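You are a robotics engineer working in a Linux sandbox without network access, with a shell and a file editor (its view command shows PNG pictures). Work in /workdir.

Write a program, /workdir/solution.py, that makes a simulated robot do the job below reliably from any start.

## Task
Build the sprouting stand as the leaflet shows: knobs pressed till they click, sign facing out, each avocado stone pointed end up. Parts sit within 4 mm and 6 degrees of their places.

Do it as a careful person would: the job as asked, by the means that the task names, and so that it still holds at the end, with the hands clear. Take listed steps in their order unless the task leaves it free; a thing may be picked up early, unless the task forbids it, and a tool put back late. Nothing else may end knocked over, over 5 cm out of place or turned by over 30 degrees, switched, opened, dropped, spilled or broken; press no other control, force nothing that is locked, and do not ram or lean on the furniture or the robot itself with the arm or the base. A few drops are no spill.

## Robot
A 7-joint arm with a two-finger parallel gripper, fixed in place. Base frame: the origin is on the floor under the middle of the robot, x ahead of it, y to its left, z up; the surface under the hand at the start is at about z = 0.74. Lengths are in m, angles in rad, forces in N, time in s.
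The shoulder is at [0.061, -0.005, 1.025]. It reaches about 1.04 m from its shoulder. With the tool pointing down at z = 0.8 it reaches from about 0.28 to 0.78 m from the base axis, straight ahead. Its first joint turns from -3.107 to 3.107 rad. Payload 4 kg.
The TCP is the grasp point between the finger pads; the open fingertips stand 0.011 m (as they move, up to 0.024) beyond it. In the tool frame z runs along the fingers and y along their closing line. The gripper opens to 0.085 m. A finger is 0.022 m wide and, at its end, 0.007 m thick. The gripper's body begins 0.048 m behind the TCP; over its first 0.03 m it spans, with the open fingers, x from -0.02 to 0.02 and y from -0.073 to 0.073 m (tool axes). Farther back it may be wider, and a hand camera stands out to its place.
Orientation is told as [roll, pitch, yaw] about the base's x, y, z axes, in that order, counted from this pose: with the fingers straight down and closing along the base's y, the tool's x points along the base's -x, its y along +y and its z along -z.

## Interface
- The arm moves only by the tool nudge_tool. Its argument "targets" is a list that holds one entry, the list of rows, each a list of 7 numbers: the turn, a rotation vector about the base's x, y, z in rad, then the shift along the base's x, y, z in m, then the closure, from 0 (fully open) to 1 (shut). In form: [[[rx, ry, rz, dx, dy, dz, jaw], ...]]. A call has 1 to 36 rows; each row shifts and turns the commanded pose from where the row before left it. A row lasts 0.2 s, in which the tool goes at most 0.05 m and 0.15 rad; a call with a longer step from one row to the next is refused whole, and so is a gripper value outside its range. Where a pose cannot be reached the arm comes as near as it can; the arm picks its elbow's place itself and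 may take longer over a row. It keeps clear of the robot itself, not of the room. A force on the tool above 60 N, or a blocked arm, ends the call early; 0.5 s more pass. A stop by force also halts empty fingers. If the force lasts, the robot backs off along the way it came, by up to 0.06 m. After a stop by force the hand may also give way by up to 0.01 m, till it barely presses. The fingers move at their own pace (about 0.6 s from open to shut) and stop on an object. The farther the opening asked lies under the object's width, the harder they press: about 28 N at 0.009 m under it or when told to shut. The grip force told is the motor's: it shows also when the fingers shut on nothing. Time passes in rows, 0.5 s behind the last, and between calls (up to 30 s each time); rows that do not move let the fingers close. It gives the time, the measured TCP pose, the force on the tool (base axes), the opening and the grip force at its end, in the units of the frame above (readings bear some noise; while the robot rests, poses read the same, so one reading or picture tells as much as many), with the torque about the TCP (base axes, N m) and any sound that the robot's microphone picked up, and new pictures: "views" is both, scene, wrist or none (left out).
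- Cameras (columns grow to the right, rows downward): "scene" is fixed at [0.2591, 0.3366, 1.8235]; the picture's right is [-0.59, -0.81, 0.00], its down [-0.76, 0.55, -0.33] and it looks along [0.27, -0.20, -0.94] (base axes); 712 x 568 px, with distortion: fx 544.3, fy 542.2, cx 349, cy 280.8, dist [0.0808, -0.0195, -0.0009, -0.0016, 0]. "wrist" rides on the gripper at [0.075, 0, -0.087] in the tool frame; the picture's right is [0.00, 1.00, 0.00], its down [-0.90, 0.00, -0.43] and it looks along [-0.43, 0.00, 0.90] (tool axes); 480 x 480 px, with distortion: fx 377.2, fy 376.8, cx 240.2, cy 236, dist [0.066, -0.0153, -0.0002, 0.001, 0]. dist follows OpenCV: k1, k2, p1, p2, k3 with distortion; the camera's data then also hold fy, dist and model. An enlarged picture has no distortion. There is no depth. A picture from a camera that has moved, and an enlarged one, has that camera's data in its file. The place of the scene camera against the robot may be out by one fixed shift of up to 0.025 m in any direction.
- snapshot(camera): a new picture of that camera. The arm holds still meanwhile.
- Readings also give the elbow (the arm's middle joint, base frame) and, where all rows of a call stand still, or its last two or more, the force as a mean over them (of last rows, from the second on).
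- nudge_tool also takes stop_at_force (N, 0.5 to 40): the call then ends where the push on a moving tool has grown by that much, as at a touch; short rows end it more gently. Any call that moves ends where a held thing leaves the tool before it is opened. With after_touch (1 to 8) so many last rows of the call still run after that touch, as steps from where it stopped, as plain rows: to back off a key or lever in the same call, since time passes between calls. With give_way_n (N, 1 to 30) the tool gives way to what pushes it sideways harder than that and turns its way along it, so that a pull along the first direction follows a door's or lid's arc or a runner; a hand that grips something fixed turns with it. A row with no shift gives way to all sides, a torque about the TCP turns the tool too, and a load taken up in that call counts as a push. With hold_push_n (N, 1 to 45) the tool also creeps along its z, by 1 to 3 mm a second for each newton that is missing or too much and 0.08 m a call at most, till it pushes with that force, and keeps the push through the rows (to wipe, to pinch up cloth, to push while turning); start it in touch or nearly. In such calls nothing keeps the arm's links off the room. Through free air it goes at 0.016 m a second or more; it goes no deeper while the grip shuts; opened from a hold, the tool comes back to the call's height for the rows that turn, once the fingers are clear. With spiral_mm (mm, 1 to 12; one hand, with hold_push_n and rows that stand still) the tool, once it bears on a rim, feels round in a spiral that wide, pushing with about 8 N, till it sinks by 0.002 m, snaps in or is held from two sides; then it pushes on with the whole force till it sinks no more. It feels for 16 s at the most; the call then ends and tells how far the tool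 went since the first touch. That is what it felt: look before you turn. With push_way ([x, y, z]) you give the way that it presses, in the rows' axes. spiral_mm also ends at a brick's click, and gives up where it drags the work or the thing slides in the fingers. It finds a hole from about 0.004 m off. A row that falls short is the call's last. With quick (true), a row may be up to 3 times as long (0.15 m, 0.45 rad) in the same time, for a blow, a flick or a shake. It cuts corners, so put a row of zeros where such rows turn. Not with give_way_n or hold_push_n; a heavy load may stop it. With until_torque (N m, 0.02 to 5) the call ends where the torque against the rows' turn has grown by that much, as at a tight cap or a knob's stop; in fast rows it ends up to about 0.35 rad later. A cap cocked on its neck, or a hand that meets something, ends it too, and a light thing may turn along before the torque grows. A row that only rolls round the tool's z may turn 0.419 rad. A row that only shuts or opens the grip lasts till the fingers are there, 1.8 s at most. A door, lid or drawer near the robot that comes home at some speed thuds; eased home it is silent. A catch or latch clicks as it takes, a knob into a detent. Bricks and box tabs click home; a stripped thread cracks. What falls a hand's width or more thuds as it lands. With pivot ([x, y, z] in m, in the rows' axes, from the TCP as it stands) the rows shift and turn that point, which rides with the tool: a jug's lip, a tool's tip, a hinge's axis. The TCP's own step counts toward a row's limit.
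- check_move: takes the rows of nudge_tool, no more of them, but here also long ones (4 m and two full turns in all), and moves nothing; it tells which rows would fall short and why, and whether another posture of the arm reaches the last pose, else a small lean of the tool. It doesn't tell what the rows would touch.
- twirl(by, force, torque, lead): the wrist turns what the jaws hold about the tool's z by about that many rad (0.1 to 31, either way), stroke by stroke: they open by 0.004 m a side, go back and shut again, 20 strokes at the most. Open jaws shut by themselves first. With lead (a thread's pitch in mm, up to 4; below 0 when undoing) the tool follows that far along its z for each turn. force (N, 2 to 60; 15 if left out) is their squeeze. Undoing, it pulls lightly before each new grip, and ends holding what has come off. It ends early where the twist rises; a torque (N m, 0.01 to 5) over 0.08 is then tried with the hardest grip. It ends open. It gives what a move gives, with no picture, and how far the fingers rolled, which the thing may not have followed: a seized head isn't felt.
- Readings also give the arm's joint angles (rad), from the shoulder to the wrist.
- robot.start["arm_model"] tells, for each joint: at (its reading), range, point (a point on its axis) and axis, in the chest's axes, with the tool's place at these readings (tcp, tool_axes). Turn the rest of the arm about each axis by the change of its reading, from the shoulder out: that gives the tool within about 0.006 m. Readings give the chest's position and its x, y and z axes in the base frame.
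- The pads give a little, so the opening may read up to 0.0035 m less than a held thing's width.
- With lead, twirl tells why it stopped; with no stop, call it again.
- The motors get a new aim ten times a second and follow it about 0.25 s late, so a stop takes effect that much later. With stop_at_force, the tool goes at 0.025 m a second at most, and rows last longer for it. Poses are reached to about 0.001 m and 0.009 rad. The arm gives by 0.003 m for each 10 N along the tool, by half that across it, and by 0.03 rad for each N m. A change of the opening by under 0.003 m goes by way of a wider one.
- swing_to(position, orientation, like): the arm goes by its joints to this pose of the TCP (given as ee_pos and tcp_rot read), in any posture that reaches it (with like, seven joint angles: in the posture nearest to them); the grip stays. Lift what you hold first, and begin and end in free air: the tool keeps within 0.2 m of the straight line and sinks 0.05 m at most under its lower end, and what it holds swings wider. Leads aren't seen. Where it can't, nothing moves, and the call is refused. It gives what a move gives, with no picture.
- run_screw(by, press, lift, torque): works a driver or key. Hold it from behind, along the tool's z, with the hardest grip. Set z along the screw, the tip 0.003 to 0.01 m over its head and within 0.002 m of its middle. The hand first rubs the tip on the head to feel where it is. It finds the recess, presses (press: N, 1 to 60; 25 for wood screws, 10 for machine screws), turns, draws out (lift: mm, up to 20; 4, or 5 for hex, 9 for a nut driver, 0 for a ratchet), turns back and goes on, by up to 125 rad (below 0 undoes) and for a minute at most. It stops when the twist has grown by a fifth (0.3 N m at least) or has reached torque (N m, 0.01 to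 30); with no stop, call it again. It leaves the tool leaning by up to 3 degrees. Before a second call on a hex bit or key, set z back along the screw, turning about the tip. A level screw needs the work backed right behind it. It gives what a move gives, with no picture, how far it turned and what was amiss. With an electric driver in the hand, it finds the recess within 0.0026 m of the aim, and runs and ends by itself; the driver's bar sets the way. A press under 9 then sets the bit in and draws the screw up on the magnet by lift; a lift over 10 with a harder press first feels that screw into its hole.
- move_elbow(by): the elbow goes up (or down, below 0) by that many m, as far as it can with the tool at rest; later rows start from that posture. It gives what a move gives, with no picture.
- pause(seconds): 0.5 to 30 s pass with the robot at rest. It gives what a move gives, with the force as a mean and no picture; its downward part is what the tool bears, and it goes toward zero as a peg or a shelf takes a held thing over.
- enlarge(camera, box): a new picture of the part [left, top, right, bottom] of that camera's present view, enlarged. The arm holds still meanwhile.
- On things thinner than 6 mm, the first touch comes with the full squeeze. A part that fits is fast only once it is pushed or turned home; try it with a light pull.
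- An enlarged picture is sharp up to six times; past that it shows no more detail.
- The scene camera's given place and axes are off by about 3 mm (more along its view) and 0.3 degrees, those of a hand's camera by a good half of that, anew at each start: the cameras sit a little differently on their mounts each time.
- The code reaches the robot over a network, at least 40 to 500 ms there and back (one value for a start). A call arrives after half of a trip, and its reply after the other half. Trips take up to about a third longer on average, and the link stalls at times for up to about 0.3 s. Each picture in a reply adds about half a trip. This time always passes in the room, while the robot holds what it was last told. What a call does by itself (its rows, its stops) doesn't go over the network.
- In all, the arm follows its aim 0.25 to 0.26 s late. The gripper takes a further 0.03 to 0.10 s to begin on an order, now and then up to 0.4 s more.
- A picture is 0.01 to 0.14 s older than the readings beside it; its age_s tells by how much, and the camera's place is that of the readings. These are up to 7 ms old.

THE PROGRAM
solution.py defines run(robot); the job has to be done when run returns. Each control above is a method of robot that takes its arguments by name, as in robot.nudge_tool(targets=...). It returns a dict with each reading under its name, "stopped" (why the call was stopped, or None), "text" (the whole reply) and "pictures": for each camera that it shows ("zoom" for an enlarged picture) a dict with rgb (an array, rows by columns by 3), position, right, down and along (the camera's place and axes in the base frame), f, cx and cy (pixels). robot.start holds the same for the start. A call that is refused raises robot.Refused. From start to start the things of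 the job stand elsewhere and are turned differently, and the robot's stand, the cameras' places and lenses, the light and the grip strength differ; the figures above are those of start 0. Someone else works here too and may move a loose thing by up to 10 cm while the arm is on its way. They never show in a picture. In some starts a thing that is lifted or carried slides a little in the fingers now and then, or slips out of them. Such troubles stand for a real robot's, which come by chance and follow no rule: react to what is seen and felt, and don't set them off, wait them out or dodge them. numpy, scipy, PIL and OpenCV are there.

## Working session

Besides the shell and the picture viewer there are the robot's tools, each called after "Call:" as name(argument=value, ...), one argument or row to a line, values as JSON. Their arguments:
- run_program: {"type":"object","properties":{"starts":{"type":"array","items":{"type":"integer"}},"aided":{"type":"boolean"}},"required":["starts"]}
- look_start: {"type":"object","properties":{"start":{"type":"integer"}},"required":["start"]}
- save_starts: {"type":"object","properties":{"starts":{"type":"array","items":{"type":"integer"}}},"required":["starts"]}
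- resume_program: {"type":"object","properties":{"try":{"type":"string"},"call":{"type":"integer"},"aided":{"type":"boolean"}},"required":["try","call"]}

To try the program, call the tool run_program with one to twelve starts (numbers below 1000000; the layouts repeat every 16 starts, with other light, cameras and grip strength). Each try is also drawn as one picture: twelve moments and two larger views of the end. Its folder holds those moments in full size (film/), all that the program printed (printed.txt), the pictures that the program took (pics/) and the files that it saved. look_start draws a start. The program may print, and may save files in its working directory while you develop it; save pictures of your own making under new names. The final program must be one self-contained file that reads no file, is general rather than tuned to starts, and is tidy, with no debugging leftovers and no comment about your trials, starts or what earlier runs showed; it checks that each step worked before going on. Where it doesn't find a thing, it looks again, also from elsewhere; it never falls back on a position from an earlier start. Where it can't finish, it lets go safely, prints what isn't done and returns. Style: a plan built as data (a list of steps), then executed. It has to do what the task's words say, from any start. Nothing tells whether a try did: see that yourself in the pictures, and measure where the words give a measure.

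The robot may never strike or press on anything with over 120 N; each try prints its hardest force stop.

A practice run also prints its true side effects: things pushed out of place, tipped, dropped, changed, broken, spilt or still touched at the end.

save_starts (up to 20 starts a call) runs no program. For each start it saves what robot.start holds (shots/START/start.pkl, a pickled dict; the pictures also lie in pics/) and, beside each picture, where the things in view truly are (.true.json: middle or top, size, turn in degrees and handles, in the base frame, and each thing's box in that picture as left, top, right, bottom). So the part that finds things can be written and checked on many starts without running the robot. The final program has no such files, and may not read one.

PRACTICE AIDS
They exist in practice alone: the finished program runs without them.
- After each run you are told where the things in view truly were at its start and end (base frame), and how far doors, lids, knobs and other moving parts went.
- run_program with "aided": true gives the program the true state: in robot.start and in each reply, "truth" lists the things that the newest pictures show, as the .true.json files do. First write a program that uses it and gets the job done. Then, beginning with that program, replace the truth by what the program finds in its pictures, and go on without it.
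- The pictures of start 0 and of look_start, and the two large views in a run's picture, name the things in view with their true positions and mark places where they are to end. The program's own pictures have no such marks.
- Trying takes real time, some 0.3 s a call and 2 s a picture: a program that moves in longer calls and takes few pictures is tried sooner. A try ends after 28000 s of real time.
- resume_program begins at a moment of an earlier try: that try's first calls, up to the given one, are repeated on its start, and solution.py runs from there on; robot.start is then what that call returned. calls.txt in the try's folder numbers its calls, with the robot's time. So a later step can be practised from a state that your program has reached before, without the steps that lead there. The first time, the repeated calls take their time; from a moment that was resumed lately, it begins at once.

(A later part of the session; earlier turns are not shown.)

Call:
run_program(
  starts=[515,524,525,526,527,528,529,530,531,532,533,534],
)

```text
start 515: the program ran to its end; ended at 719 s after 412 calls; force stops 0; side effects: none; picture: runs/044_start515/film.png
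truly, at the start (base frame, m): slotted oak base middle [0.49, 0.185, 0.755], turned -135.0 degrees; end board middle [0.561, 0.52, 0.79], turned 1.0 degrees; end board middle [0.611, 0.521, 0.79], turned 1.0 degrees; chalk sign middle [0.509, 0.519, 0.774], turned -89.0 degrees; holed deck middle [0.701, 0.109, 0.758], turned -96.0 degrees; clear beaker middle [0.62, -0.098, 0.786], turned 153.0 degrees; sprouting collar middle [0.539, -0.064, 0.75], turned 157.0 degrees; avocado stone middle [0.33, 0.368, 0.763], turned 8.0 degrees; clear beaker middle [0.808, -0.187, 0.786], turned -37.0 degrees; sprouting collar middle [0.337, -0.023, 0.75], turned -2.0 degrees; avocado stone middle [0.639, 0.403, 0.767], turned -77.0 degrees; clear beaker middle [0.768, -0.069, 0.786], turned 87.0 degrees; sprouting collar middle [0.685, -0.172, 0.75], turned -88.0 degrees; avocado stone middle [0.693, 0.542, 0.763], turned -44.0 degrees; wooden knob middle [0.3, 0.095, 0.75], turned 98.0 degrees; wooden knob middle [0.431, -0.003, 0.75], turned 55.0 degrees
truly, at the end (base frame, m): slotted oak base middle [0.49, 0.185, 0.755], turned -135.0 degrees; end board middle [0.579, 0.265, 0.797], turned 45.0 degrees; end board middle [0.411, 0.094, 0.797], turned -134.0 degrees; chalk sign middle [0.46, 0.214, 0.781], turned -135.0 degrees; holed deck middle [0.494, 0.18, 0.826], turned 45.0 degrees; clear beaker middle [0.495, 0.179, 0.816], turned -72.0 degrees; sprouting collar middle [0.546, 0.231, 0.864], turned -37.0 degrees; avocado stone middle [0.494, 0.18, 0.881], turned 129.0 degrees; clear beaker middle [0.444, 0.129, 0.816], turned 83.0 degrees; sprouting collar middle [0.443, 0.129, 0.864], turned 44.0 degrees; avocado stone middle [0.546, 0.231, 0.881], turned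 -92.0 degrees; clear beaker middle [0.545, 0.231, 0.816], turned 133.0 degrees; sprouting collar middle [0.494, 0.18, 0.864], turned 48.0 degrees; avocado stone middle [0.443, 0.129, 0.881], turned 1.0 degrees; wooden knob middle [0.411, 0.094, 0.841], turned 68.0 degrees; wooden knob middle [0.579, 0.265, 0.841], turned 86.0 degrees
The stand is built.

start 524: the program ran to its end; ended at 874 s after 518 calls; force stops 0; side effects: none; picture: runs/044_start524/film.png
truly, at the start (base frame, m): slotted oak base middle [0.417, 0.181, 0.755], turned 14.0 degrees; end board middle [0.467, 0.554, 0.79], turned -18.0 degrees; end board middle [0.515, 0.539, 0.79], turned -18.0 degrees; chalk sign middle [0.418, 0.57, 0.774], turned -108.0 degrees; holed deck middle [0.689, 0.303, 0.757], turned -104.0 degrees; clear beaker middle [0.54, -0.061, 0.786], turned 66.0 degrees; sprouting collar middle [0.717, -0.124, 0.75], turned -64.0 degrees; avocado stone middle [0.452, 0.423, 0.767], turned -88.0 degrees; clear beaker middle [0.524, 0.328, 0.786], turned 137.0 degrees; sprouting collar middle [0.671, -0.034, 0.75], turned -100.0 degrees; avocado stone middle [0.518, 0.425, 0.767], turned -88.0 degrees; clear beaker middle [0.522, 0.034, 0.786], turned 61.0 degrees; sprouting collar middle [0.867, -0.069, 0.75], turned 126.0 degrees; avocado stone middle [0.627, 0.576, 0.763], turned 70.0 degrees; wooden knob middle [0.399, -0.027, 0.75], turned -35.0 degrees; wooden knob middle [0.441, 0.04, 0.75], turned -95.0 degrees
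truly, at the end (base frame, m): slotted oak base middle [0.417, 0.181, 0.755], turned 14.0 degrees; end board middle [0.298, 0.16, 0.797], turned -166.0 degrees; end board middle [0.532, 0.218, 0.797], turned -166.0 degrees; chalk sign middle [0.427, 0.142, 0.781], turned 14.0 degrees; holed deck middle [0.415, 0.189, 0.826], turned -166.0 degrees; clear beaker middle [0.414, 0.189, 0.816], turned 111.0 degrees; sprouting collar middle [0.345, 0.17, 0.864], turned 21.0 degrees; avocado stone middle [0.415, 0.189, 0.881], turned -134.0 degrees; clear beaker middle [0.345, 0.171, 0.816], turned -179.0 degrees; sprouting collar middle [0.415, 0.189, 0.864], turned -26.0 degrees; avocado stone middle [0.345, 0.17, 0.881], turned -134.0 degrees; clear beaker middle [0.485, 0.207, 0.816], turned 135.0 degrees; sprouting collar middle [0.485, 0.207, 0.864], turned 80.0 degrees; avocado stone middle [0.485, 0.207, 0.881], turned 99.0 degrees; wooden knob middle [0.532, 0.218, 0.841], turned 40.0 degrees; wooden knob middle [0.298, 0.16, 0.841], turned -50.0 degrees
sign: it does not go in
The stand is built.

start 525: the program ran to its end; ended at 787 s after 413 calls; force stops 0; side effects: none; picture: runs/044_start525/film.png
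truly, at the start (base frame, m): slotted oak base middle [0.48, 0.119, 0.755], turned -33.0 degrees; end board middle [0.56, 0.486, 0.79], turned -22.0 degrees; end board middle [0.606, 0.467, 0.79], turned -22.0 degrees; chalk sign middle [0.512, 0.506, 0.774], turned -112.0 degrees; holed deck middle [0.7, 0.12, 0.758], turned -90.0 degrees; clear beaker middle [0.38, -0.147, 0.786], turned -75.0 degrees; sprouting collar middle [0.552, -0.061, 0.75], turned -84.0 degrees; avocado stone middle [0.434, 0.357, 0.767], turned -85.0 degrees; clear beaker middle [0.636, -0.076, 0.786], turned 68.0 degrees; sprouting collar middle [0.682, -0.205, 0.75], turned 126.0 degrees; avocado stone middle [0.499, 0.362, 0.767], turned -85.0 degrees; clear beaker middle [0.716, -0.107, 0.786], turned -90.0 degrees; sprouting collar middle [0.775, -0.194, 0.75], turned 37.0 degrees; avocado stone middle [0.665, 0.304, 0.763], turned 152.0 degrees; wooden knob middle [0.477, -0.154, 0.75], turned 108.0 degrees; wooden knob middle [0.603, -0.146, 0.75], turned 35.0 degrees
truly, at the end (base frame, m): slotted oak base middle [0.48, 0.119, 0.755], turned -33.0 degrees; end board middle [0.384, 0.19, 0.797], turned 147.0 degrees; end board middle [0.585, 0.061, 0.797], turned -33.0 degrees; chalk sign middle [0.458, 0.085, 0.781], turned -33.0 degrees; holed deck middle [0.485, 0.125, 0.826], turned 147.0 degrees; clear beaker middle [0.424, 0.165, 0.816], turned 27.0 degrees; sprouting collar middle [0.424, 0.165, 0.864], turned -26.0 degrees; avocado stone middle [0.424, 0.165, 0.881], turned -133.0 degrees; clear beaker middle [0.484, 0.125, 0.816], turned 156.0 degrees; sprouting collar middle [0.485, 0.125, 0.864], turned 33.0 degrees; avocado stone middle [0.546, 0.086, 0.881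], turned -88.0 degrees; clear beaker middle [0.545, 0.086, 0.816], turned -33.0 degrees; sprouting collar middle [0.546, 0.086, 0.864], turned 33.0 degrees; avocado stone middle [0.485, 0.125, 0.881], turned 179.0 degrees; wooden knob middle [0.585, 0.061, 0.841], turned 150.0 degrees; wooden knob middle [0.384, 0.19, 0.841], turned -58.0 degrees
The stand is built.

start 526: the program ran to its end; ended at 1037 s after 566 calls; force stops 0; side effects: none; picture: runs/044_start526/film.png
truly, at the start (base frame, m): slotted oak base middle [0.55, 0.225, 0.755], turned -90.0 degrees; end board middle [0.554, 0.568, 0.79], turned -3.0 degrees; end board middle [0.604, 0.565, 0.79], turned -3.0 degrees; chalk sign middle [0.502, 0.571, 0.774], turned -93.0 degrees; holed deck middle [0.682, 0.226, 0.758], turned -92.0 degrees; clear beaker middle [0.775, -0.091, 0.786], turned -104.0 degrees; sprouting collar middle [0.397, 0.219, 0.75], turned -79.0 degrees; avocado stone middle [0.423, 0.408, 0.763], turned -17.0 degrees; clear beaker middle [0.409, 0.07, 0.786], turned 137.0 degrees; sprouting collar middle [0.729, 0.025, 0.75], turned -57.0 degrees; avocado stone middle [0.57, 0.426, 0.767], turned -101.0 degrees; clear beaker middle [0.394, -0.03, 0.786], turned -113.0 degrees; sprouting collar middle [0.584, -0.036, 0.75], turned 15.0 degrees; avocado stone middle [0.682, 0.517, 0.763], turned 133.0 degrees; wooden knob middle [0.405, 0.336, 0.75], turned -126.0 degrees; wooden knob middle [0.691, -0.135, 0.75], turned -93.0 degrees
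truly, at the end (base frame, m): slotted oak base middle [0.55, 0.225, 0.755], turned -90.0 degrees; end board middle [0.558, 0.345, 0.797], turned 90.0 degrees; end board middle [0.558, 0.106, 0.797], turned 90.0 degrees; chalk sign middle [0.509, 0.225, 0.781], turned -90.0 degrees; holed deck middle [0.558, 0.225, 0.826], turned 90.0 degrees; clear beaker middle [0.559, 0.153, 0.816], turned -178.0 degrees; sprouting collar middle [0.558, 0.152, 0.864], turned -4.0 degrees; avocado stone middle [0.558, 0.152, 0.881], turned 68.0 degrees; clear beaker middle [0.557, 0.225, 0.816], turned -13.0 degrees; sprouting collar middle [0.557, 0.225, 0.864], turned 137.0 degrees; avocado stone middle [0.557, 0.225, 0.881], turned 109.0 degrees; clear beaker middle [0.558, 0.297, 0.816], turned 49.0 degrees; sprouting collar middle [0.559, 0.298, 0.864], turned -136.0 degrees; avocado stone middle [0.559, 0.298, 0.881], turned 73.0 degrees; wooden knob middle [0.558, 0.106, 0.841], turned 54.0 degrees; wooden knob middle [0.558, 0.345, 0.841], turned 102.0 degrees
left beaker: the part left the fingers
middle stone: the part left the fingers
right stone: the part left the fingers
The stand is built.

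start 527: the program ran to its end; ended at 988 s after 527 calls; force stops 0; side effects: none; picture: runs/044_start527/film.png
truly, at the start (base frame, m): slotted oak base middle [0.571, 0.227, 0.755], turned -89.0 degrees; end board middle [0.53, 0.542, 0.79], turned 5.0 degrees; end board middle [0.58, 0.546, 0.79], turned 5.0 degrees; chalk sign middle [0.478, 0.538, 0.774], turned -85.0 degrees; holed deck middle [0.685, 0.225, 0.758], turned -90.0 degrees; clear beaker middle [0.324, -0.036, 0.786], turned 89.0 degrees; sprouting collar middle [0.519, -0.032, 0.75], turned 109.0 degrees; avocado stone middle [0.41, 0.375, 0.763], turned 153.0 degrees; clear beaker middle [0.656, 0.018, 0.786], turned 145.0 degrees; sprouting collar middle [0.408, 0.209, 0.75], turned -174.0 degrees; avocado stone middle [0.637, 0.422, 0.767], turned -82.0 degrees; clear beaker middle [0.669, -0.061, 0.786], turned 179.0 degrees; sprouting collar middle [0.738, -0.074, 0.75], turned -79.0 degrees; avocado stone middle [0.778, 0.561, 0.763], turned -179.0 degrees; wooden knob middle [0.459, 0.082, 0.75], turned -152.0 degrees; wooden knob middle [0.482, 0.166, 0.75], turned 72.0 degrees
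truly, at the end (base frame, m): slotted oak base middle [0.571, 0.227, 0.755], turned -89.0 degrees; end board middle [0.576, 0.347, 0.797], turned 91.0 degrees; end board middle [0.581, 0.107, 0.797], turned 91.0 degrees; chalk sign middle [0.53, 0.226, 0.781], turned -89.0 degrees; holed deck middle [0.579, 0.226, 0.826], turned 91.0 degrees; clear beaker middle [0.581, 0.154, 0.816], turned 136.0 degrees; sprouting collar middle [0.576, 0.3, 0.864], turned -40.0 degrees; avocado stone middle [0.578, 0.227, 0.881], turned -70.0 degrees; clear beaker middle [0.578, 0.226, 0.816], turned -64.0 degrees; sprouting collar middle [0.581, 0.154, 0.864], turned -98.0 degrees; avocado stone middle [0.576, 0.3, 0.881], turned -65.0 degrees; clear beaker middle [0.576, 0.299, 0.816], turned -13.0 degrees; sprouting collar middle [0.578, 0.227, 0.864], turned 133.0 degrees; avocado stone middle [0.581, 0.154, 0.881], turned 169.0 degrees; wooden knob middle [0.581, 0.107, 0.841], turned -16.0 degrees; wooden knob middle [0.576, 0.347, 0.841], turned 134.0 degrees
deck: the part left the fingers
The stand is built.

start 528: the program ran to its end; ended at 916 s after 496 calls; force stops 0; side effects: none; picture: runs/044_start528/film.png
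truly, at the start (base frame, m): slotted oak base middle [0.396, 0.079, 0.755], turned -1.0 degrees; end board middle [0.606, 0.478, 0.79], turned 0.0 degrees; end board middle [0.656, 0.478, 0.79], turned 0.0 degrees; chalk sign middle [0.554, 0.478, 0.774], turned -90.0 degrees; holed deck middle [0.611, 0.192, 0.751], turned -86.0 degrees; clear beaker middle [0.475, -0.039, 0.786], turned -83.0 degrees; sprouting collar middle [0.554, -0.099, 0.75], turned -90.0 degrees; avocado stone middle [0.5, 0.378, 0.767], turned -92.0 degrees; clear beaker middle [0.571, -0.029, 0.786], turned -94.0 degrees; sprouting collar middle [0.651, -0.145, 0.75], turned -63.0 degrees; avocado stone middle [0.566, 0.376, 0.767], turned -92.0 degrees; clear beaker middle [0.7, -0.039, 0.786], turned 88.0 degrees; sprouting collar middle [0.78, -0.144, 0.75], turned 32.0 degrees; avocado stone middle [0.715, 0.371, 0.763], turned -7.0 degrees; wooden knob middle [0.338, -0.044, 0.75], turned -61.0 degrees; wooden knob middle [0.478, 0.268, 0.75], turned -72.0 degrees
truly, at the end (base frame, m): slotted oak base middle [0.396, 0.079, 0.755], turned -1.0 degrees; end board middle [0.276, 0.09, 0.797], turned 179.0 degrees; end board middle [0.516, 0.085, 0.797], turned 179.0 degrees; chalk sign middle [0.394, 0.039, 0.781], turned -1.0 degrees; holed deck middle [0.396, 0.088, 0.826], turned -1.0 degrees; clear beaker middle [0.324, 0.089, 0.816], turned 50.0 degrees; sprouting collar middle [0.325, 0.09, 0.864], turned -91.0 degrees; avocado stone middle [0.396, 0.088, 0.881], turned -94.0 degrees; clear beaker middle [0.395, 0.088, 0.816], turned -35.0 degrees; sprouting collar middle [0.396, 0.088, 0.864], turned -64.0 degrees; avocado stone middle [0.325, 0.09, 0.881], turned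 -123.0 degrees; clear beaker middle [0.468, 0.086, 0.816], turned 167.0 degrees; sprouting collar middle [0.468, 0.086, 0.864], turned 1.0 degrees; avocado stone middle [0.468, 0.086, 0.881], turned -83.0 degrees; wooden knob middle [0.516, 0.085, 0.841], turned -108.0 degrees; wooden knob middle [0.276, 0.09, 0.841], turned 7.0 degrees
left beaker: the part left the fingers
The stand is built.

start 529: the program ran to its end; ended at 717 s after 418 calls; force stops 0; side effects: none; picture: runs/044_start529/film.png
truly, at the start (base frame, m): slotted oak base middle [0.467, 0.156, 0.755], turned -167.0 degrees; end board middle [0.608, 0.428, 0.79], turned -2.0 degrees; end board middle [0.658, 0.426, 0.79], turned -2.0 degrees; chalk sign middle [0.556, 0.429, 0.774], turned -92.0 degrees; holed deck middle [0.735, 0.128, 0.758], turned -89.0 degrees; clear beaker middle [0.384, -0.034, 0.786], turned 111.0 degrees; sprouting collar middle [0.592, -0.139, 0.75], turned -88.0 degrees; avocado stone middle [0.47, 0.306, 0.763], turned -53.0 degrees; clear beaker middle [0.599, -0.031, 0.786], turned -57.0 degrees; sprouting collar middle [0.741, -0.199, 0.75], turned -167.0 degrees; avocado stone middle [0.629, 0.321, 0.767], turned -86.0 degrees; clear beaker middle [0.702, -0.084, 0.786], turned 14.0 degrees; sprouting collar middle [0.884, -0.178, 0.75], turned -32.0 degrees; avocado stone middle [0.747, 0.392, 0.763], turned -84.0 degrees; wooden knob middle [0.508, -0.017, 0.75], turned 116.0 degrees; wooden knob middle [0.451, 0.013, 0.75], turned -98.0 degrees
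truly, at the end (base frame, m): slotted oak base middle [0.467, 0.156, 0.755], turned -167.0 degrees; end board middle [0.585, 0.175, 0.797], turned 13.0 degrees; end board middle [0.351, 0.121, 0.797], turned -167.0 degrees; chalk sign middle [0.458, 0.195, 0.781], turned -167.0 degrees; holed deck middle [0.468, 0.147, 0.826], turned 13.0 degrees; clear beaker middle [0.397, 0.131, 0.816], turned -71.0 degrees; sprouting collar middle [0.469, 0.145, 0.864], turned 166.0 degrees; avocado stone middle [0.469, 0.146, 0.881], turned 35.0 degrees; clear beaker middle [0.468, 0.146, 0.816], turned 136.0 degrees; sprouting collar middle [0.539, 0.163, 0.864], turned -79.0 degrees; avocado stone middle [0.539, 0.163, 0.881], turned -58.0 degrees; clear beaker middle [0.538, 0.163, 0.816], turned -169.0 degrees; sprouting collar middle [0.397, 0.13, 0.864], turned -64.0 degrees; avocado stone middle [0.397, 0.13, 0.881], turned -131.0 degrees; wooden knob middle [0.585, 0.175, 0.841], turned -111.0 degrees; wooden knob middle [0.351, 0.121, 0.841], turned 80.0 degrees
The stand is built.

start 530: the program ran to its end; ended at 994 s after 469 calls; force stops 0; side effects: none; picture: runs/044_start530/film.png
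truly, at the start (base frame, m): slotted oak base middle [0.553, 0.291, 0.755], turned -92.0 degrees; end board middle [0.459, 0.61, 0.79], turned -33.0 degrees; end board middle [0.501, 0.583, 0.79], turned -33.0 degrees; chalk sign middle [0.416, 0.639, 0.774], turned -123.0 degrees; holed deck middle [0.677, 0.287, 0.758], turned -95.0 degrees; clear beaker middle [0.329, 0.155, 0.786], turned 172.0 degrees; sprouting collar middle [0.405, 0.273, 0.75], turned -6.0 degrees; avocado stone middle [0.394, 0.46, 0.763], turned 6.0 degrees; clear beaker middle [0.708, 0.081, 0.786], turned -72.0 degrees; sprouting collar middle [0.604, 0.066, 0.75], turned -13.0 degrees; avocado stone middle [0.57, 0.48, 0.767], turned -90.0 degrees; clear beaker middle [0.437, 0.068, 0.786], turned 130.0 degrees; sprouting collar middle [0.598, -0.029, 0.75], turned 75.0 degrees; avocado stone middle [0.699, 0.597, 0.763], turned -2.0 degrees; wooden knob middle [0.42, 0.394, 0.75], turned -136.0 degrees; wooden knob middle [0.513, 0.07, 0.75], turned -174.0 degrees
truly, at the end (base frame, m): slotted oak base middle [0.553, 0.291, 0.755], turned -92.0 degrees; end board middle [0.566, 0.411, 0.797], turned -92.0 degrees; end board middle [0.557, 0.171, 0.797], turned -92.0 degrees; chalk sign middle [0.512, 0.293, 0.781], turned -92.0 degrees; holed deck middle [0.562, 0.292, 0.826], turned -92.0 degrees; clear beaker middle [0.564, 0.365, 0.816], turned 5.0 degrees; sprouting collar middle [0.559, 0.219, 0.864], turned 157.0 degrees; avocado stone middle [0.562, 0.293, 0.881], turned 94.0 degrees; clear beaker middle [0.559, 0.219, 0.816], turned -14.0 degrees; sprouting collar middle [0.562, 0.293, 0.864], turned -179.0 degrees; avocado stone middle [0.564, 0.366, 0.881], turned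 44.0 degrees; clear beaker middle [0.562, 0.293, 0.816], turned -121.0 degrees; sprouting collar middle [0.564, 0.366, 0.864], turned -152.0 degrees; avocado stone middle [0.559, 0.219, 0.881], turned 27.0 degrees; wooden knob middle [0.566, 0.411, 0.841], turned 42.0 degrees; wooden knob middle [0.557, 0.171, 0.841], turned -11.0 degrees
middle beaker: the part left the fingers
The stand is built.

start 531: the program ran to its end; ended at 717 s after 381 calls; force stops 0; side effects: none; picture: runs/044_start531/film.png
truly, at the start (base frame, m): slotted oak base middle [0.49, 0.185, 0.755], turned -135.0 degrees; end board middle [0.561, 0.52, 0.79], turned 1.0 degrees; end board middle [0.611, 0.521, 0.79], turned 1.0 degrees; chalk sign middle [0.509, 0.518, 0.774], turned -89.0 degrees; holed deck middle [0.701, 0.108, 0.758], turned -96.0 degrees; clear beaker middle [0.62, -0.098, 0.786], turned 153.0 degrees; sprouting collar middle [0.539, -0.065, 0.75], turned 157.0 degrees; avocado stone middle [0.331, 0.368, 0.763], turned 8.0 degrees; clear beaker middle [0.808, -0.187, 0.786], turned -37.0 degrees; sprouting collar middle [0.337, -0.023, 0.75], turned -2.0 degrees; avocado stone middle [0.639, 0.402, 0.767], turned -77.0 degrees; clear beaker middle [0.768, -0.069, 0.786], turned 87.0 degrees; sprouting collar middle [0.685, -0.172, 0.75], turned -88.0 degrees; avocado stone middle [0.694, 0.542, 0.763], turned -44.0 degrees; wooden knob middle [0.3, 0.095, 0.75], turned 98.0 degrees; wooden knob middle [0.431, -0.003, 0.75], turned 55.0 degrees
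truly, at the end (base frame, m): slotted oak base middle [0.49, 0.185, 0.755], turned -135.0 degrees; end board middle [0.579, 0.265, 0.797], turned 45.0 degrees; end board middle [0.411, 0.094, 0.797], turned -135.0 degrees; chalk sign middle [0.461, 0.214, 0.781], turned -134.0 degrees; holed deck middle [0.494, 0.18, 0.826], turned 45.0 degrees; clear beaker middle [0.494, 0.179, 0.816], turned -42.0 degrees; sprouting collar middle [0.545, 0.231, 0.864], turned 8.0 degrees; avocado stone middle [0.494, 0.18, 0.881], turned 113.0 degrees; clear beaker middle [0.444, 0.128, 0.816], turned 67.0 degrees; sprouting collar middle [0.445, 0.129, 0.864], turned 44.0 degrees; avocado stone middle [0.545, 0.231, 0.881], turned -107.0 degrees; clear beaker middle [0.544, 0.231, 0.816], turned 163.0 degrees; sprouting collar middle [0.494, 0.18, 0.864], turned 47.0 degrees; avocado stone middle [0.444, 0.129, 0.881], turned 2.0 degrees; wooden knob middle [0.579, 0.265, 0.841], turned 115.0 degrees; slotted parts rest middle [0.559, 0.52, 0.748], turned -89.0 degrees
The stand is built.

start 532: the program ran to its end; ended at 758 s after 403 calls; force stops 0; side effects: none; picture: runs/044_start532/film.png
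truly, at the start (base frame, m): slotted oak base middle [0.415, 0.165, 0.755], turned -60.0 degrees; end board middle [0.558, 0.523, 0.79], turned 14.0 degrees; end board middle [0.607, 0.535, 0.79], turned 14.0 degrees; chalk sign middle [0.508, 0.51, 0.774], turned -76.0 degrees; holed deck middle [0.685, 0.175, 0.758], turned -90.0 degrees; clear beaker middle [0.533, -0.096, 0.786], turned 142.0 degrees; sprouting collar middle [0.9, -0.074, 0.75], turned 103.0 degrees; avocado stone middle [0.467, 0.38, 0.767], turned -93.0 degrees; clear beaker middle [0.619, -0.016, 0.786], turned -55.0 degrees; sprouting collar middle [0.715, -0.044, 0.75], turned 94.0 degrees; avocado stone middle [0.533, 0.376, 0.767], turned -93.0 degrees; clear beaker middle [0.74, -0.214, 0.786], turned 87.0 degrees; sprouting collar middle [0.578, 0.117, 0.75], turned 93.0 degrees; avocado stone middle [0.669, 0.387, 0.763], turned 46.0 degrees; wooden knob middle [0.319, -0.068, 0.75], turned -135.0 degrees; wooden knob middle [0.535, -0.017, 0.75], turned 5.0 degrees
truly, at the end (base frame, m): slotted oak base middle [0.415, 0.165, 0.755], turned -60.0 degrees; end board middle [0.362, 0.273, 0.797], turned 120.0 degrees; end board middle [0.481, 0.064, 0.797], turned -60.0 degrees; chalk sign middle [0.38, 0.145, 0.781], turned -60.0 degrees; holed deck middle [0.421, 0.168, 0.826], turned 120.0 degrees; clear beaker middle [0.421, 0.168, 0.816], turned -53.0 degrees; sprouting collar middle [0.457, 0.106, 0.864], turned 43.0 degrees; avocado stone middle [0.42, 0.169, 0.881], turned 41.0 degrees; clear beaker middle [0.386, 0.231, 0.816], turned 129.0 degrees; sprouting collar middle [0.386, 0.23, 0.864], turned -73.0 degrees; avocado stone middle [0.386, 0.23, 0.881], turned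 -109.0 degrees; clear beaker middle [0.457, 0.105, 0.816], turned 57.0 degrees; sprouting collar middle [0.42, 0.169, 0.864], turned -56.0 degrees; avocado stone middle [0.457, 0.106, 0.881], turned 30.0 degrees; wooden knob middle [0.481, 0.064, 0.841], turned -75.0 degrees; wooden knob middle [0.362, 0.273, 0.841], turned 103.0 degrees
The stand is built.

start 533: the program ran to its end; ended at 720 s after 407 calls; force stops 0; side effects: none; picture: runs/044_start533/film.png
truly, at the start (base frame, m): slotted oak base middle [0.469, 0.234, 0.755], turned -165.0 degrees; end board middle [0.566, 0.537, 0.79], turned -21.0 degrees; end board middle [0.612, 0.518, 0.79], turned -21.0 degrees; chalk sign middle [0.518, 0.556, 0.774], turned -111.0 degrees; holed deck middle [0.694, 0.192, 0.758], turned -92.0 degrees; clear beaker middle [0.548, 0.008, 0.786], turned 66.0 degrees; sprouting collar middle [0.536, -0.081, 0.75], turned -11.0 degrees; avocado stone middle [0.482, 0.412, 0.767], turned -89.0 degrees; clear beaker middle [0.379, 0.062, 0.786], turned -3.0 degrees; sprouting collar middle [0.645, -0.03, 0.75], turned -24.0 degrees; avocado stone middle [0.548, 0.413, 0.767], turned -89.0 degrees; clear beaker middle [0.495, 0.077, 0.786], turned 95.0 degrees; sprouting collar middle [0.724, -0.148, 0.75], turned 114.0 degrees; avocado stone middle [0.708, 0.45, 0.763], turned -171.0 degrees; wooden knob middle [0.46, 0.005, 0.75], turned 89.0 degrees; wooden knob middle [0.381, -0.113, 0.75], turned -178.0 degrees
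truly, at the end (base frame, m): slotted oak base middle [0.47, 0.234, 0.755], turned -165.0 degrees; end board middle [0.588, 0.257, 0.797], turned -165.0 degrees; chalk sign middle [0.46, 0.274, 0.781], turned -165.0 degrees; holed deck middle [0.471, 0.226, 0.826], turned 15.0 degrees; clear beaker middle [0.471, 0.225, 0.816], turned -54.0 degrees; sprouting collar middle [0.402, 0.207, 0.864], turned 123.0 degrees; avocado stone middle [0.47, 0.225, 0.881], turned -74.0 degrees; clear beaker middle [0.401, 0.207, 0.816], turned 72.0 degrees; sprouting collar middle [0.542, 0.246, 0.864], turned 95.0 degrees; avocado stone middle [0.542, 0.246, 0.881], turned -59.0 degrees; clear beaker middle [0.541, 0.246, 0.816], turned 170.0 degrees; sprouting collar middle [0.47, 0.225, 0.864], turned -112.0 degrees; avocado stone middle [0.402, 0.207, 0.881], turned -112.0 degrees; wooden knob middle [0.588, 0.257, 0.841], turned -151.0 degrees; wooden knob middle [0.356, 0.195, 0.841], turned 152.0 degrees; stone rack middle [0.548, 0.414, 0.746], turned -89.0 degrees
The stand is built.

start 534: the program ran to its end; ended at 799 s after 450 calls; force stops 0; side effects: none; picture: runs/044_start534/film.png
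truly, at the start (base frame, m): slotted oak base middle [0.392, 0.224, 0.755], turned -171.0 degrees; end board middle [0.445, 0.52, 0.79], turned 25.0 degrees; end board middle [0.491, 0.541, 0.79], turned 25.0 degrees; chalk sign middle [0.398, 0.498, 0.774], turned -65.0 degrees; holed deck middle [0.685, 0.156, 0.758], turned -87.0 degrees; clear beaker middle [0.761, -0.2, 0.786], turned -164.0 degrees; sprouting collar middle [0.516, -0.097, 0.75], turned -163.0 degrees; avocado stone middle [0.489, 0.393, 0.767], turned -88.0 degrees; clear beaker middle [0.68, -0.172, 0.786], turned -171.0 degrees; sprouting collar middle [0.388, 0.096, 0.75], turned -104.0 degrees; avocado stone middle [0.555, 0.395, 0.767], turned -88.0 degrees; clear beaker middle [0.67, -0.07, 0.786], turned -101.0 degrees; sprouting collar middle [0.748, -0.109, 0.75], turned 0.0 degrees; avocado stone middle [0.706, 0.391, 0.763], turned -13.0 degrees; wooden knob middle [0.605, -0.003, 0.75], turned 179.0 degrees; wooden knob middle [0.569, 0.254, 0.75], turned -7.0 degrees
truly, at the end (base frame, m): slotted oak base middle [0.392, 0.224, 0.755], turned -171.0 degrees; end board middle [0.512, 0.235, 0.797], turned 9.0 degrees; end board middle [0.275, 0.198, 0.797], turned 9.0 degrees; chalk sign middle [0.385, 0.265, 0.781], turned -171.0 degrees; holed deck middle [0.393, 0.216, 0.826], turned 9.0 degrees; clear beaker middle [0.322, 0.205, 0.816], turned -140.0 degrees; sprouting collar middle [0.465, 0.225, 0.864], turned 99.0 degrees; avocado stone middle [0.394, 0.215, 0.881], turned 101.0 degrees; clear beaker middle [0.394, 0.215, 0.816], turned -73.0 degrees; sprouting collar middle [0.322, 0.206, 0.864], turned -109.0 degrees; avocado stone middle [0.465, 0.225, 0.881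], turned -20.0 degrees; clear beaker middle [0.464, 0.226, 0.816], turned -7.0 degrees; sprouting collar middle [0.394, 0.215, 0.864], turned 129.0 degrees; avocado stone middle [0.322, 0.206, 0.881], turned 71.0 degrees; wooden knob middle [0.512, 0.235, 0.841], turned 67.0 degrees; wooden knob middle [0.275, 0.198, 0.841], turned 167.0 degrees
The stand is built.
```

```bash
cd /workdir; cmp solution.py dev/solution_044.py && echo same; cat dev/ends.py; cat dev/endmont.py; head -c 600 dev/ends033.txt; ls runs/044_start524 runs/044_start524/film; cat runs/044_start524/printed.txt
```

```text
same
import re, sys, numpy as np
SE={'end board':([(-120,8),(120,8)],797),'chalk sign':([(0,-41.4)],781),'holed deck':([(0,8)],826),'wooden knob':([(-120,8),(120,8)],841),
 'clear beaker':([(x,8) for x in(-72,0,72)],816),'sprouting collar':([(x,8) for x in(-72,0,72)],864),'avocado stone':([(x,8) for x in(-72,0,72)],881)}
for line in open(sys.argv[1]):
    no,rest=line.split(' ',1)
    th=[(m[0].strip(),np.array(eval(m[1]))*1000,float(m[2])) for m in re.findall(r'([a-z ]+) middle (\[[^\]]*\]), turned (-?[\d.]+)',rest)]
    b=[t for t in th if 'base' in t[0]][0]; a=np.radians(b[2]); R=np.array([[np.cos(a),np.sin(a)],[-np.sin(a),np.cos(a)]])
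    out=[]
    for k,(seats,z) in SE.items():
        offs=[];tw=[]
        for n,p,y in th:
            if n==k:
                q=R@(p[:2]-b[1][:2]); offs.append(min(np.linalg.norm([*(q-s),p[2]-z]) for s in seats))
                per=360 if k=='chalk sign' else 180
                tw.append(abs((y-b[2]+per/2)%per-per/2))
        out.append(f"{k.split()[1]} {len(offs)}/{len(seats)} {max(offs,default=0):.1f}"+(f" {max(tw,default=0):.0f}deg" if k.split()[1] in('board','sign','deck') else ''))
    print(no,' | '.join(out))
import sys,glob,cv2,numpy as np,json
run=sys.argv[1]; tiles=[]
for d in sorted(glob.glob(f'/workdir/runs/{run}_start*')):
    ps=sorted(glob.glob(d+'/pics/*_wrist.png'),key=lambda p:int(p.split('/')[-1].split('_')[0]))[-3:]
    row=[]
    for p in ps:
        im=cv2.imread(p); j=json.load(open(p[:-4]+'.json'))
        dn=np.array(j['down']); 
        im=im[20:340,80:400]
        if dn[2]>0: im=im[::-1,::-1].copy()
        cv2.putText(im,d.split('start')[-1],(3,18),0,.6,(0,255,255),2); row.append(im)
    tiles.append(np.hstack(row))
while len(tiles)%2: tiles.append(tiles[0]*0)
cv2.imwrite(sys.argv[2],np.vstack([np.hstack(tiles[i:i+2]) for i in range(0,len(tiles),2)]))
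147 slotted oak base middle [0.49, 0.185, 0.755], turned -135.0 degrees; end board middle [0.579, 0.265, 0.797], turned 45.0 degrees; end board middle [0.411, 0.094, 0.797], turned -134.0 degrees; chalk sign middle [0.461, 0.214, 0.781], turned -134.0 degrees; holed deck middle [0.495, 0.18, 0.826], turned 46.0 degrees; clear beaker middle [0.496, 0.18, 0.816], turned -22.0 degrees; sprouting collar middle [0.546, 0.231, 0.864], turned -38.0 degrees; avocado stone middle [0.496, 0.181, 0.881], turned 144.0 degrees; clear beaker middle [0.444, 0.128, 0.816], turned 68.0 degrees; sprouting collaruns/044_start524:
calls.txt
film
film.png
pics
printed.txt
solution.py

runs/044_start524/film:
00_0s.png
01_24s.png
02_73s.png
03_105s.png
04_161s.png
05_200s.png
06_276s.png
07_347s.png
08_486s.png
09_605s.png
10_789s.png
11_874s.png
sign: it does not go in
The stand is built.
```

```bash
cd /workdir; cat > dev/ends044.txt <<'E'
515 slotted oak base middle [0.49, 0.185, 0.755], turned -135.0 degrees; end board middle [0.579, 0.265, 0.797], turned 45.0 degrees; end board middle [0.411, 0.094, 0.797], turned -134.0 degrees; chalk sign middle [0.46, 0.214, 0.781], turned -135.0 degrees; holed deck middle [0.494, 0.18, 0.826], turned 45.0 degrees; clear beaker middle [0.495, 0.179, 0.816], turned -72.0 degrees; sprouting collar middle [0.546, 0.231, 0.864], turned -37.0 degrees; avocado stone middle [0.494, 0.18, 0.881], turned 129.0 degrees; clear beaker middle [0.444, 0.129, 0.816], turned 83.0 degrees; sprouting collar middle [0.443, 0.129, 0.864], turned 44.0 degrees; avocado stone middle [0.546, 0.231, 0.881], turned -92.0 degrees; clear beaker middle [0.545, 0.231, 0.816], turned 133.0 degrees; sprouting collar middle [0.494, 0.18, 0.864], turned 48.0 degrees; avocado stone middle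 [0.443, 0.129, 0.881], turned 1.0 degrees; wooden knob middle [0.411, 0.094, 0.841], turned 68.0 degrees; wooden knob middle [0.579, 0.265, 0.841], turned 86.0 degrees
524 slotted oak base middle [0.417, 0.181, 0.755], turned 14.0 degrees; end board middle [0.298, 0.16, 0.797], turned -166.0 degrees; end board middle [0.532, 0.218, 0.797], turned -166.0 degrees; chalk sign middle [0.427, 0.142, 0.781], turned 14.0 degrees; holed deck middle [0.415, 0.189, 0.826], turned -166.0 degrees; clear beaker middle [0.414, 0.189, 0.816], turned 111.0 degrees; sprouting collar middle [0.345, 0.17, 0.864], turned 21.0 degrees; avocado stone middle [0.415, 0.189, 0.881], turned -134.0 degrees; clear beaker middle [0.345, 0.171, 0.816], turned -179.0 degrees; sprouting collar middle [0.415, 0.189, 0.864], turned -26.0 degrees; avocado stone middle [0.345, 0.17, 0.881], turned -134.0 degrees; clear beaker middle [0.485, 0.207, 0.816], turned 135.0 degrees; sprouting collar middle [0.485, 0.207, 0.864], turned 80.0 degrees; avocado stone middle [0.485, 0.207, 0.881], turned 99.0 degrees; wooden knob middle [0.532, 0.218, 0.841], turned 40.0 degrees; wooden knob middle [0.298, 0.16, 0.841], turned -50.0 degrees
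525 slotted oak base middle [0.48, 0.119, 0.755], turned -33.0 degrees; end board middle [0.384, 0.19, 0.797], turned 147.0 degrees; end board middle [0.585, 0.061, 0.797], turned -33.0 degrees; chalk sign middle [0.458, 0.085, 0.781], turned -33.0 degrees; holed deck middle [0.485, 0.125, 0.826], turned 147.0 degrees; clear beaker middle [0.424, 0.165, 0.816], turned 27.0 degrees; sprouting collar middle [0.424, 0.165, 0.864], turned -26.0 degrees; avocado stone middle [0.424, 0.165, 0.881], turned -133.0 degrees; clear beaker middle [0.484, 0.125, 0.816], turned 156.0 degrees; sprouting collar middle [0.485, 0.125, 0.864], turned 33.0 degrees; avocado stone middle [0.546, 0.086, 0.881], turned -88.0 degrees; clear beaker middle [0.545, 0.086, 0.816], turned -33.0 degrees; sprouting collar middle [0.546, 0.086, 0.864], turned 33.0 degrees; avocado stone middle [0.485, 0.125, 0.881], turned 179.0 degrees; wooden knob middle [0.585, 0.061, 0.841], turned 150.0 degrees; wooden knob middle [0.384, 0.19, 0.841], turned -58.0 degrees
526 slotted oak base middle [0.55, 0.225, 0.755], turned -90.0 degrees; end board middle [0.558, 0.345, 0.797], turned 90.0 degrees; end board middle [0.558, 0.106, 0.797], turned 90.0 degrees; chalk sign middle [0.509, 0.225, 0.781], turned -90.0 degrees; holed deck middle [0.558, 0.225, 0.826], turned 90.0 degrees; clear beaker middle [0.559, 0.153, 0.816], turned -178.0 degrees; sprouting collar middle [0.558, 0.152, 0.864], turned -4.0 degrees; avocado stone middle [0.558, 0.152, 0.881], turned 68.0 degrees; clear beaker middle [0.557, 0.225, 0.816], turned -13.0 degrees; sprouting collar middle [0.557, 0.225, 0.864], turned 137.0 degrees; avocado stone middle [0.557, 0.225, 0.881], turned 109.0 degrees; clear beaker middle [0.558, 0.297, 0.816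], turned 49.0 degrees; sprouting collar middle [0.559, 0.298, 0.864], turned -136.0 degrees; avocado stone middle [0.559, 0.298, 0.881], turned 73.0 degrees; wooden knob middle [0.558, 0.106, 0.841], turned 54.0 degrees; wooden knob middle [0.558, 0.345, 0.841], turned 102.0 degrees
527 slotted oak base middle [0.571, 0.227, 0.755], turned -89.0 degrees; end board middle [0.576, 0.347, 0.797], turned 91.0 degrees; end board middle [0.581, 0.107, 0.797], turned 91.0 degrees; chalk sign middle [0.53, 0.226, 0.781], turned -89.0 degrees; holed deck middle [0.579, 0.226, 0.826], turned 91.0 degrees; clear beaker middle [0.581, 0.154, 0.816], turned 136.0 degrees; sprouting collar middle [0.576, 0.3, 0.864], turned -40.0 degrees; avocado stone middle [0.578, 0.227, 0.881], turned -70.0 degrees; clear beaker middle [0.578, 0.226, 0.816], turned -64.0 degrees; sprouting collar middle [0.581, 0.154, 0.864], turned -98.0 degrees; avocado stone middle [0.576, 0.3, 0.881], turned -65.0 degrees; clear beaker middle [0.576, 0.299, 0.816], turned -13.0 degrees; sprouting collar middle [0.578, 0.227, 0.864], turned 133.0 degrees; avocado stone middle [0.581, 0.154, 0.881], turned 169.0 degrees; wooden knob middle [0.581, 0.107, 0.841], turned -16.0 degrees; wooden knob middle [0.576, 0.347, 0.841], turned 134.0 degrees
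528 slotted oak base middle [0.396, 0.079, 0.755], turned -1.0 degrees; end board middle [0.276, 0.09, 0.797], turned 179.0 degrees; end board middle [0.516, 0.085, 0.797], turned 179.0 degrees; chalk sign middle [0.394, 0.039, 0.781], turned -1.0 degrees; holed deck middle [0.396, 0.088, 0.826], turned -1.0 degrees; clear beaker middle [0.324, 0.089, 0.816], turned 50.0 degrees; sprouting collar middle [0.325, 0.09, 0.864], turned -91.0 degrees; avocado stone middle [0.396, 0.088, 0.881], turned -94.0 degrees; clear beaker middle [0.395, 0.088, 0.816], turned -35.0 degrees; sprouting collar middle [0.396, 0.088, 0.864], turned -64.0 degrees; avocado stone middle [0.325, 0.09, 0.881], turned -123.0 degrees; clear beaker middle [0.468, 0.086, 0.816], turned 167.0 degrees; sprouting collar middle [0.468, 0.086, 0.864], turned 1.0 degrees; avocado stone middle [0.468, 0.086, 0.881], turned -83.0 degrees; wooden knob middle [0.516, 0.085, 0.841], turned -108.0 degrees; wooden knob middle [0.276, 0.09, 0.841], turned 7.0 degrees
529 slotted oak base middle [0.467, 0.156, 0.755], turned -167.0 degrees; end board middle [0.585, 0.175, 0.797], turned 13.0 degrees; end board middle [0.351, 0.121, 0.797], turned -167.0 degrees; chalk sign middle [0.458, 0.195, 0.781], turned -167.0 degrees; holed deck middle [0.468, 0.147, 0.826], turned 13.0 degrees; clear beaker middle [0.397, 0.131, 0.816], turned -71.0 degrees; sprouting collar middle [0.469, 0.145, 0.864], turned 166.0 degrees; avocado stone middle [0.469, 0.146, 0.881], turned 35.0 degrees; clear beaker middle [0.468, 0.146, 0.816], turned 136.0 degrees; sprouting collar middle [0.539, 0.163, 0.864], turned -79.0 degrees; avocado stone middle [0.539, 0.163, 0.881], turned -58.0 degrees; clear beaker middle [0.538, 0.163, 0.816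], turned -169.0 degrees; sprouting collar middle [0.397, 0.13, 0.864], turned -64.0 degrees; avocado stone middle [0.397, 0.13, 0.881], turned -131.0 degrees; wooden knob middle [0.585, 0.175, 0.841], turned -111.0 degrees; wooden knob middle [0.351, 0.121, 0.841], turned 80.0 degrees
530 slotted oak base middle [0.553, 0.291, 0.755], turned -92.0 degrees; end board middle [0.566, 0.411, 0.797], turned -92.0 degrees; end board middle [0.557, 0.171, 0.797], turned -92.0 degrees; chalk sign middle [0.512, 0.293, 0.781], turned -92.0 degrees; holed deck middle [0.562, 0.292, 0.826], turned -92.0 degrees; clear beaker middle [0.564, 0.365, 0.816], turned 5.0 degrees; sprouting collar middle [0.559, 0.219, 0.864], turned 157.0 degrees; avocado stone middle [0.562, 0.293, 0.881], turned 94.0 degrees; clear beaker middle [0.559, 0.219, 0.816], turned -14.0 degrees; sprouting collar middle [0.562, 0.293, 0.864], turned -179.0 degrees; avocado stone middle [0.564, 0.366, 0.881], turned 44.0 degrees; clear beaker middle [0.562, 0.293, 0.816], turned -121.0 degrees; sprouting collar middle [0.564, 0.366, 0.864], turned -152.0 degrees; avocado stone middle [0.559, 0.219, 0.881], turned 27.0 degrees; wooden knob middle [0.566, 0.411, 0.841], turned 42.0 degrees; wooden knob middle [0.557, 0.171, 0.841], turned -11.0 degrees
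531 slotted oak base middle [0.49, 0.185, 0.755], turned -135.0 degrees; end board middle [0.579, 0.265, 0.797], turned 45.0 degrees; end board middle [0.411, 0.094, 0.797], turned -135.0 degrees; chalk sign middle [0.461, 0.214, 0.781], turned -134.0 degrees; holed deck middle [0.494, 0.18, 0.826], turned 45.0 degrees; clear beaker middle [0.494, 0.179, 0.816], turned -42.0 degrees; sprouting collar middle [0.545, 0.231, 0.864], turned 8.0 degrees; avocado stone middle [0.494, 0.18, 0.881], turned 113.0 degrees; clear beaker middle [0.444, 0.128, 0.816], turned 67.0 degrees; sprouting collar middle [0.445, 0.129, 0.864], turned 44.0 degrees; avocado stone middle [0.545, 0.231, 0.881], turned -107.0 degrees; clear beaker middle [0.544, 0.231, 0.816], turned 163.0 degrees; sprouting collar middle [0.494, 0.18, 0.864], turned 47.0 degrees; avocado stone middle [0.444, 0.129, 0.881], turned 2.0 degrees; wooden knob middle [0.579, 0.265, 0.841], turned 115.0 degrees; slotted parts rest middle [0.559, 0.52, 0.748], turned -89.0 degrees
532 slotted oak base middle [0.415, 0.165, 0.755], turned -60.0 degrees; end board middle [0.362, 0.273, 0.797], turned 120.0 degrees; end board middle [0.481, 0.064, 0.797], turned -60.0 degrees; chalk sign middle [0.38, 0.145, 0.781], turned -60.0 degrees; holed deck middle [0.421, 0.168, 0.826], turned 120.0 degrees; clear beaker middle [0.421, 0.168, 0.816], turned -53.0 degrees; sprouting collar middle [0.457, 0.106, 0.864], turned 43.0 degrees; avocado stone middle [0.42, 0.169, 0.881], turned 41.0 degrees; clear beaker middle [0.386, 0.231, 0.816], turned 129.0 degrees; sprouting collar middle [0.386, 0.23, 0.864], turned -73.0 degrees; avocado stone middle [0.386, 0.23, 0.881], turned -109.0 degrees; clear beaker middle [0.457, 0.105, 0.816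], turned 57.0 degrees; sprouting collar middle [0.42, 0.169, 0.864], turned -56.0 degrees; avocado stone middle [0.457, 0.106, 0.881], turned 30.0 degrees; wooden knob middle [0.481, 0.064, 0.841], turned -75.0 degrees; wooden knob middle [0.362, 0.273, 0.841], turned 103.0 degrees
533 slotted oak base middle [0.47, 0.234, 0.755], turned -165.0 degrees; end board middle [0.588, 0.257, 0.797], turned -165.0 degrees; chalk sign middle [0.46, 0.274, 0.781], turned -165.0 degrees; holed deck middle [0.471, 0.226, 0.826], turned 15.0 degrees; clear beaker middle [0.471, 0.225, 0.816], turned -54.0 degrees; sprouting collar middle [0.402, 0.207, 0.864], turned 123.0 degrees; avocado stone middle [0.47, 0.225, 0.881], turned -74.0 degrees; clear beaker middle [0.401, 0.207, 0.816], turned 72.0 degrees; sprouting collar middle [0.542, 0.246, 0.864], turned 95.0 degrees; avocado stone middle [0.542, 0.246, 0.881], turned -59.0 degrees; clear beaker middle [0.541, 0.246, 0.816], turned 170.0 degrees; sprouting collar middle [0.47, 0.225, 0.864], turned -112.0 degrees; avocado stone middle [0.402, 0.207, 0.881], turned -112.0 degrees; wooden knob middle [0.588, 0.257, 0.841], turned -151.0 degrees; wooden knob middle [0.356, 0.195, 0.841], turned 152.0 degrees; stone rack middle [0.548, 0.414, 0.746], turned -89.0 degrees
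534 slotted oak base middle [0.392, 0.224, 0.755], turned -171.0 degrees; end board middle [0.512, 0.235, 0.797], turned 9.0 degrees; end board middle [0.275, 0.198, 0.797], turned 9.0 degrees; chalk sign middle [0.385, 0.265, 0.781], turned -171.0 degrees; holed deck middle [0.393, 0.216, 0.826], turned 9.0 degrees; clear beaker middle [0.322, 0.205, 0.816], turned -140.0 degrees; sprouting collar middle [0.465, 0.225, 0.864], turned 99.0 degrees; avocado stone middle [0.394, 0.215, 0.881], turned 101.0 degrees; clear beaker middle [0.394, 0.215, 0.816], turned -73.0 degrees; sprouting collar middle [0.322, 0.206, 0.864], turned -109.0 degrees; avocado stone middle [0.465, 0.225, 0.881], turned -20.0 degrees; clear beaker middle [0.464, 0.226, 0.816], turned -7.0 degrees; sprouting collar middle [0.394, 0.215, 0.864], turned 129.0 degrees; avocado stone middle [0.322, 0.206, 0.881], turned 71.0 degrees; wooden knob middle [0.512, 0.235, 0.841], turned 67.0 degrees; wooden knob middle [0.275, 0.198, 0.841], turned 167.0 degrees
E
python dev/ends.py dev/ends044.txt; rm -f dev/end044.png; python dev/endmont.py 044 dev/end044.png; for d in runs/044_start*; do echo $d clicks: $(grep -ci click $d/calls.txt); done; tail -5 runs/044_start531/calls.txt
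```

```text
515 board 2/2 1.7 1deg | sign 1/1 0.8 0deg | deck 1/1 1.8 0deg | knob 2/2 1.7 | beaker 3/3 1.7 | collar 3/3 1.8 | stone 3/3 1.8
524 board 2/2 0.7 0deg | sign 1/1 1.2 0deg | deck 1/1 0.2 0deg | knob 2/2 0.7 | beaker 3/3 1.1 | collar 3/3 1.4 | stone 3/3 1.4
525 board 2/2 1.1 0deg | sign 1/1 0.9 0deg | deck 1/1 1.0 0deg | knob 2/2 1.1 | beaker 3/3 0.8 | collar 3/3 1.4 | stone 3/3 1.4
526 board 2/2 1.0 0deg | sign 1/1 0.4 0deg | deck 1/1 0.0 0deg | knob 2/2 1.0 | beaker 3/3 1.0 | collar 3/3 1.4 | stone 3/3 1.4
527 board 2/2 0.9 0deg | sign 1/1 0.5 0deg | deck 1/1 1.1 0deg | knob 2/2 0.9 | beaker 3/3 1.7 | collar 3/3 1.9 | stone 3/3 1.9
528 board 2/2 0.9 0deg | sign 1/1 1.9 0deg | deck 1/1 1.0 0deg | knob 2/2 0.9 | beaker 3/3 1.5 | collar 3/3 1.9 | stone 3/3 1.9
529 board 2/2 0.9 0deg | sign 1/1 1.4 0deg | deck 1/1 1.4 0deg | knob 2/2 0.9 | beaker 3/3 2.3 | collar 3/3 3.2 | stone 3/3 2.6
530 board 2/2 0.9 0deg | sign 1/1 0.7 0deg | deck 1/1 1.6 0deg | knob 2/2 0.9 | beaker 3/3 2.5 | collar 3/3 3.4 | stone 3/3 3.4
531 board 2/2 1.7 0deg | sign 1/1 0.4 1deg | deck 1/1 1.8 0deg | knob 1/2 1.7 | beaker 3/3 2.7 | collar 3/3 1.8 | stone 3/3 1.8
532 board 2/2 1.4 0deg | sign 1/1 1.1 0deg | deck 1/1 1.4 0deg | knob 2/2 1.4 | beaker 3/3 1.9 | collar 3/3 1.9 | stone 3/3 1.9
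533 board 1/2 0.3 0deg | sign 1/1 0.7 0deg | deck 1/1 1.1 0deg | knob 2/2 0.3 | beaker 3/3 1.7 | collar 3/3 2.4 | stone 3/3 2.4
534 board 2/2 0.7 0deg | sign 1/1 0.5 0deg | deck 1/1 0.3 0deg | knob 2/2 0.7 | beaker 3/3 1.4 | collar 3/3 2.4 | stone 3/3 2.4
runs/044_start515 clicks: 0
runs/044_start524 clicks: 0
runs/044_start525 clicks: 0
runs/044_start526 clicks: 0
runs/044_start527 clicks: 0
runs/044_start528 clicks: 0
runs/044_start529 clicks: 0
runs/044_start530 clicks: 0
runs/044_start531 clicks: 0
runs/044_start532 clicks: 0
runs/044_start533 clicks: 0
runs/044_start534 clicks: 0
376 702.6 s snapshot
377 706.6 s nudge_tool
378 706.9 s snapshot
379 715.5 s nudge_tool
380 716.8 s nudge_tool
```

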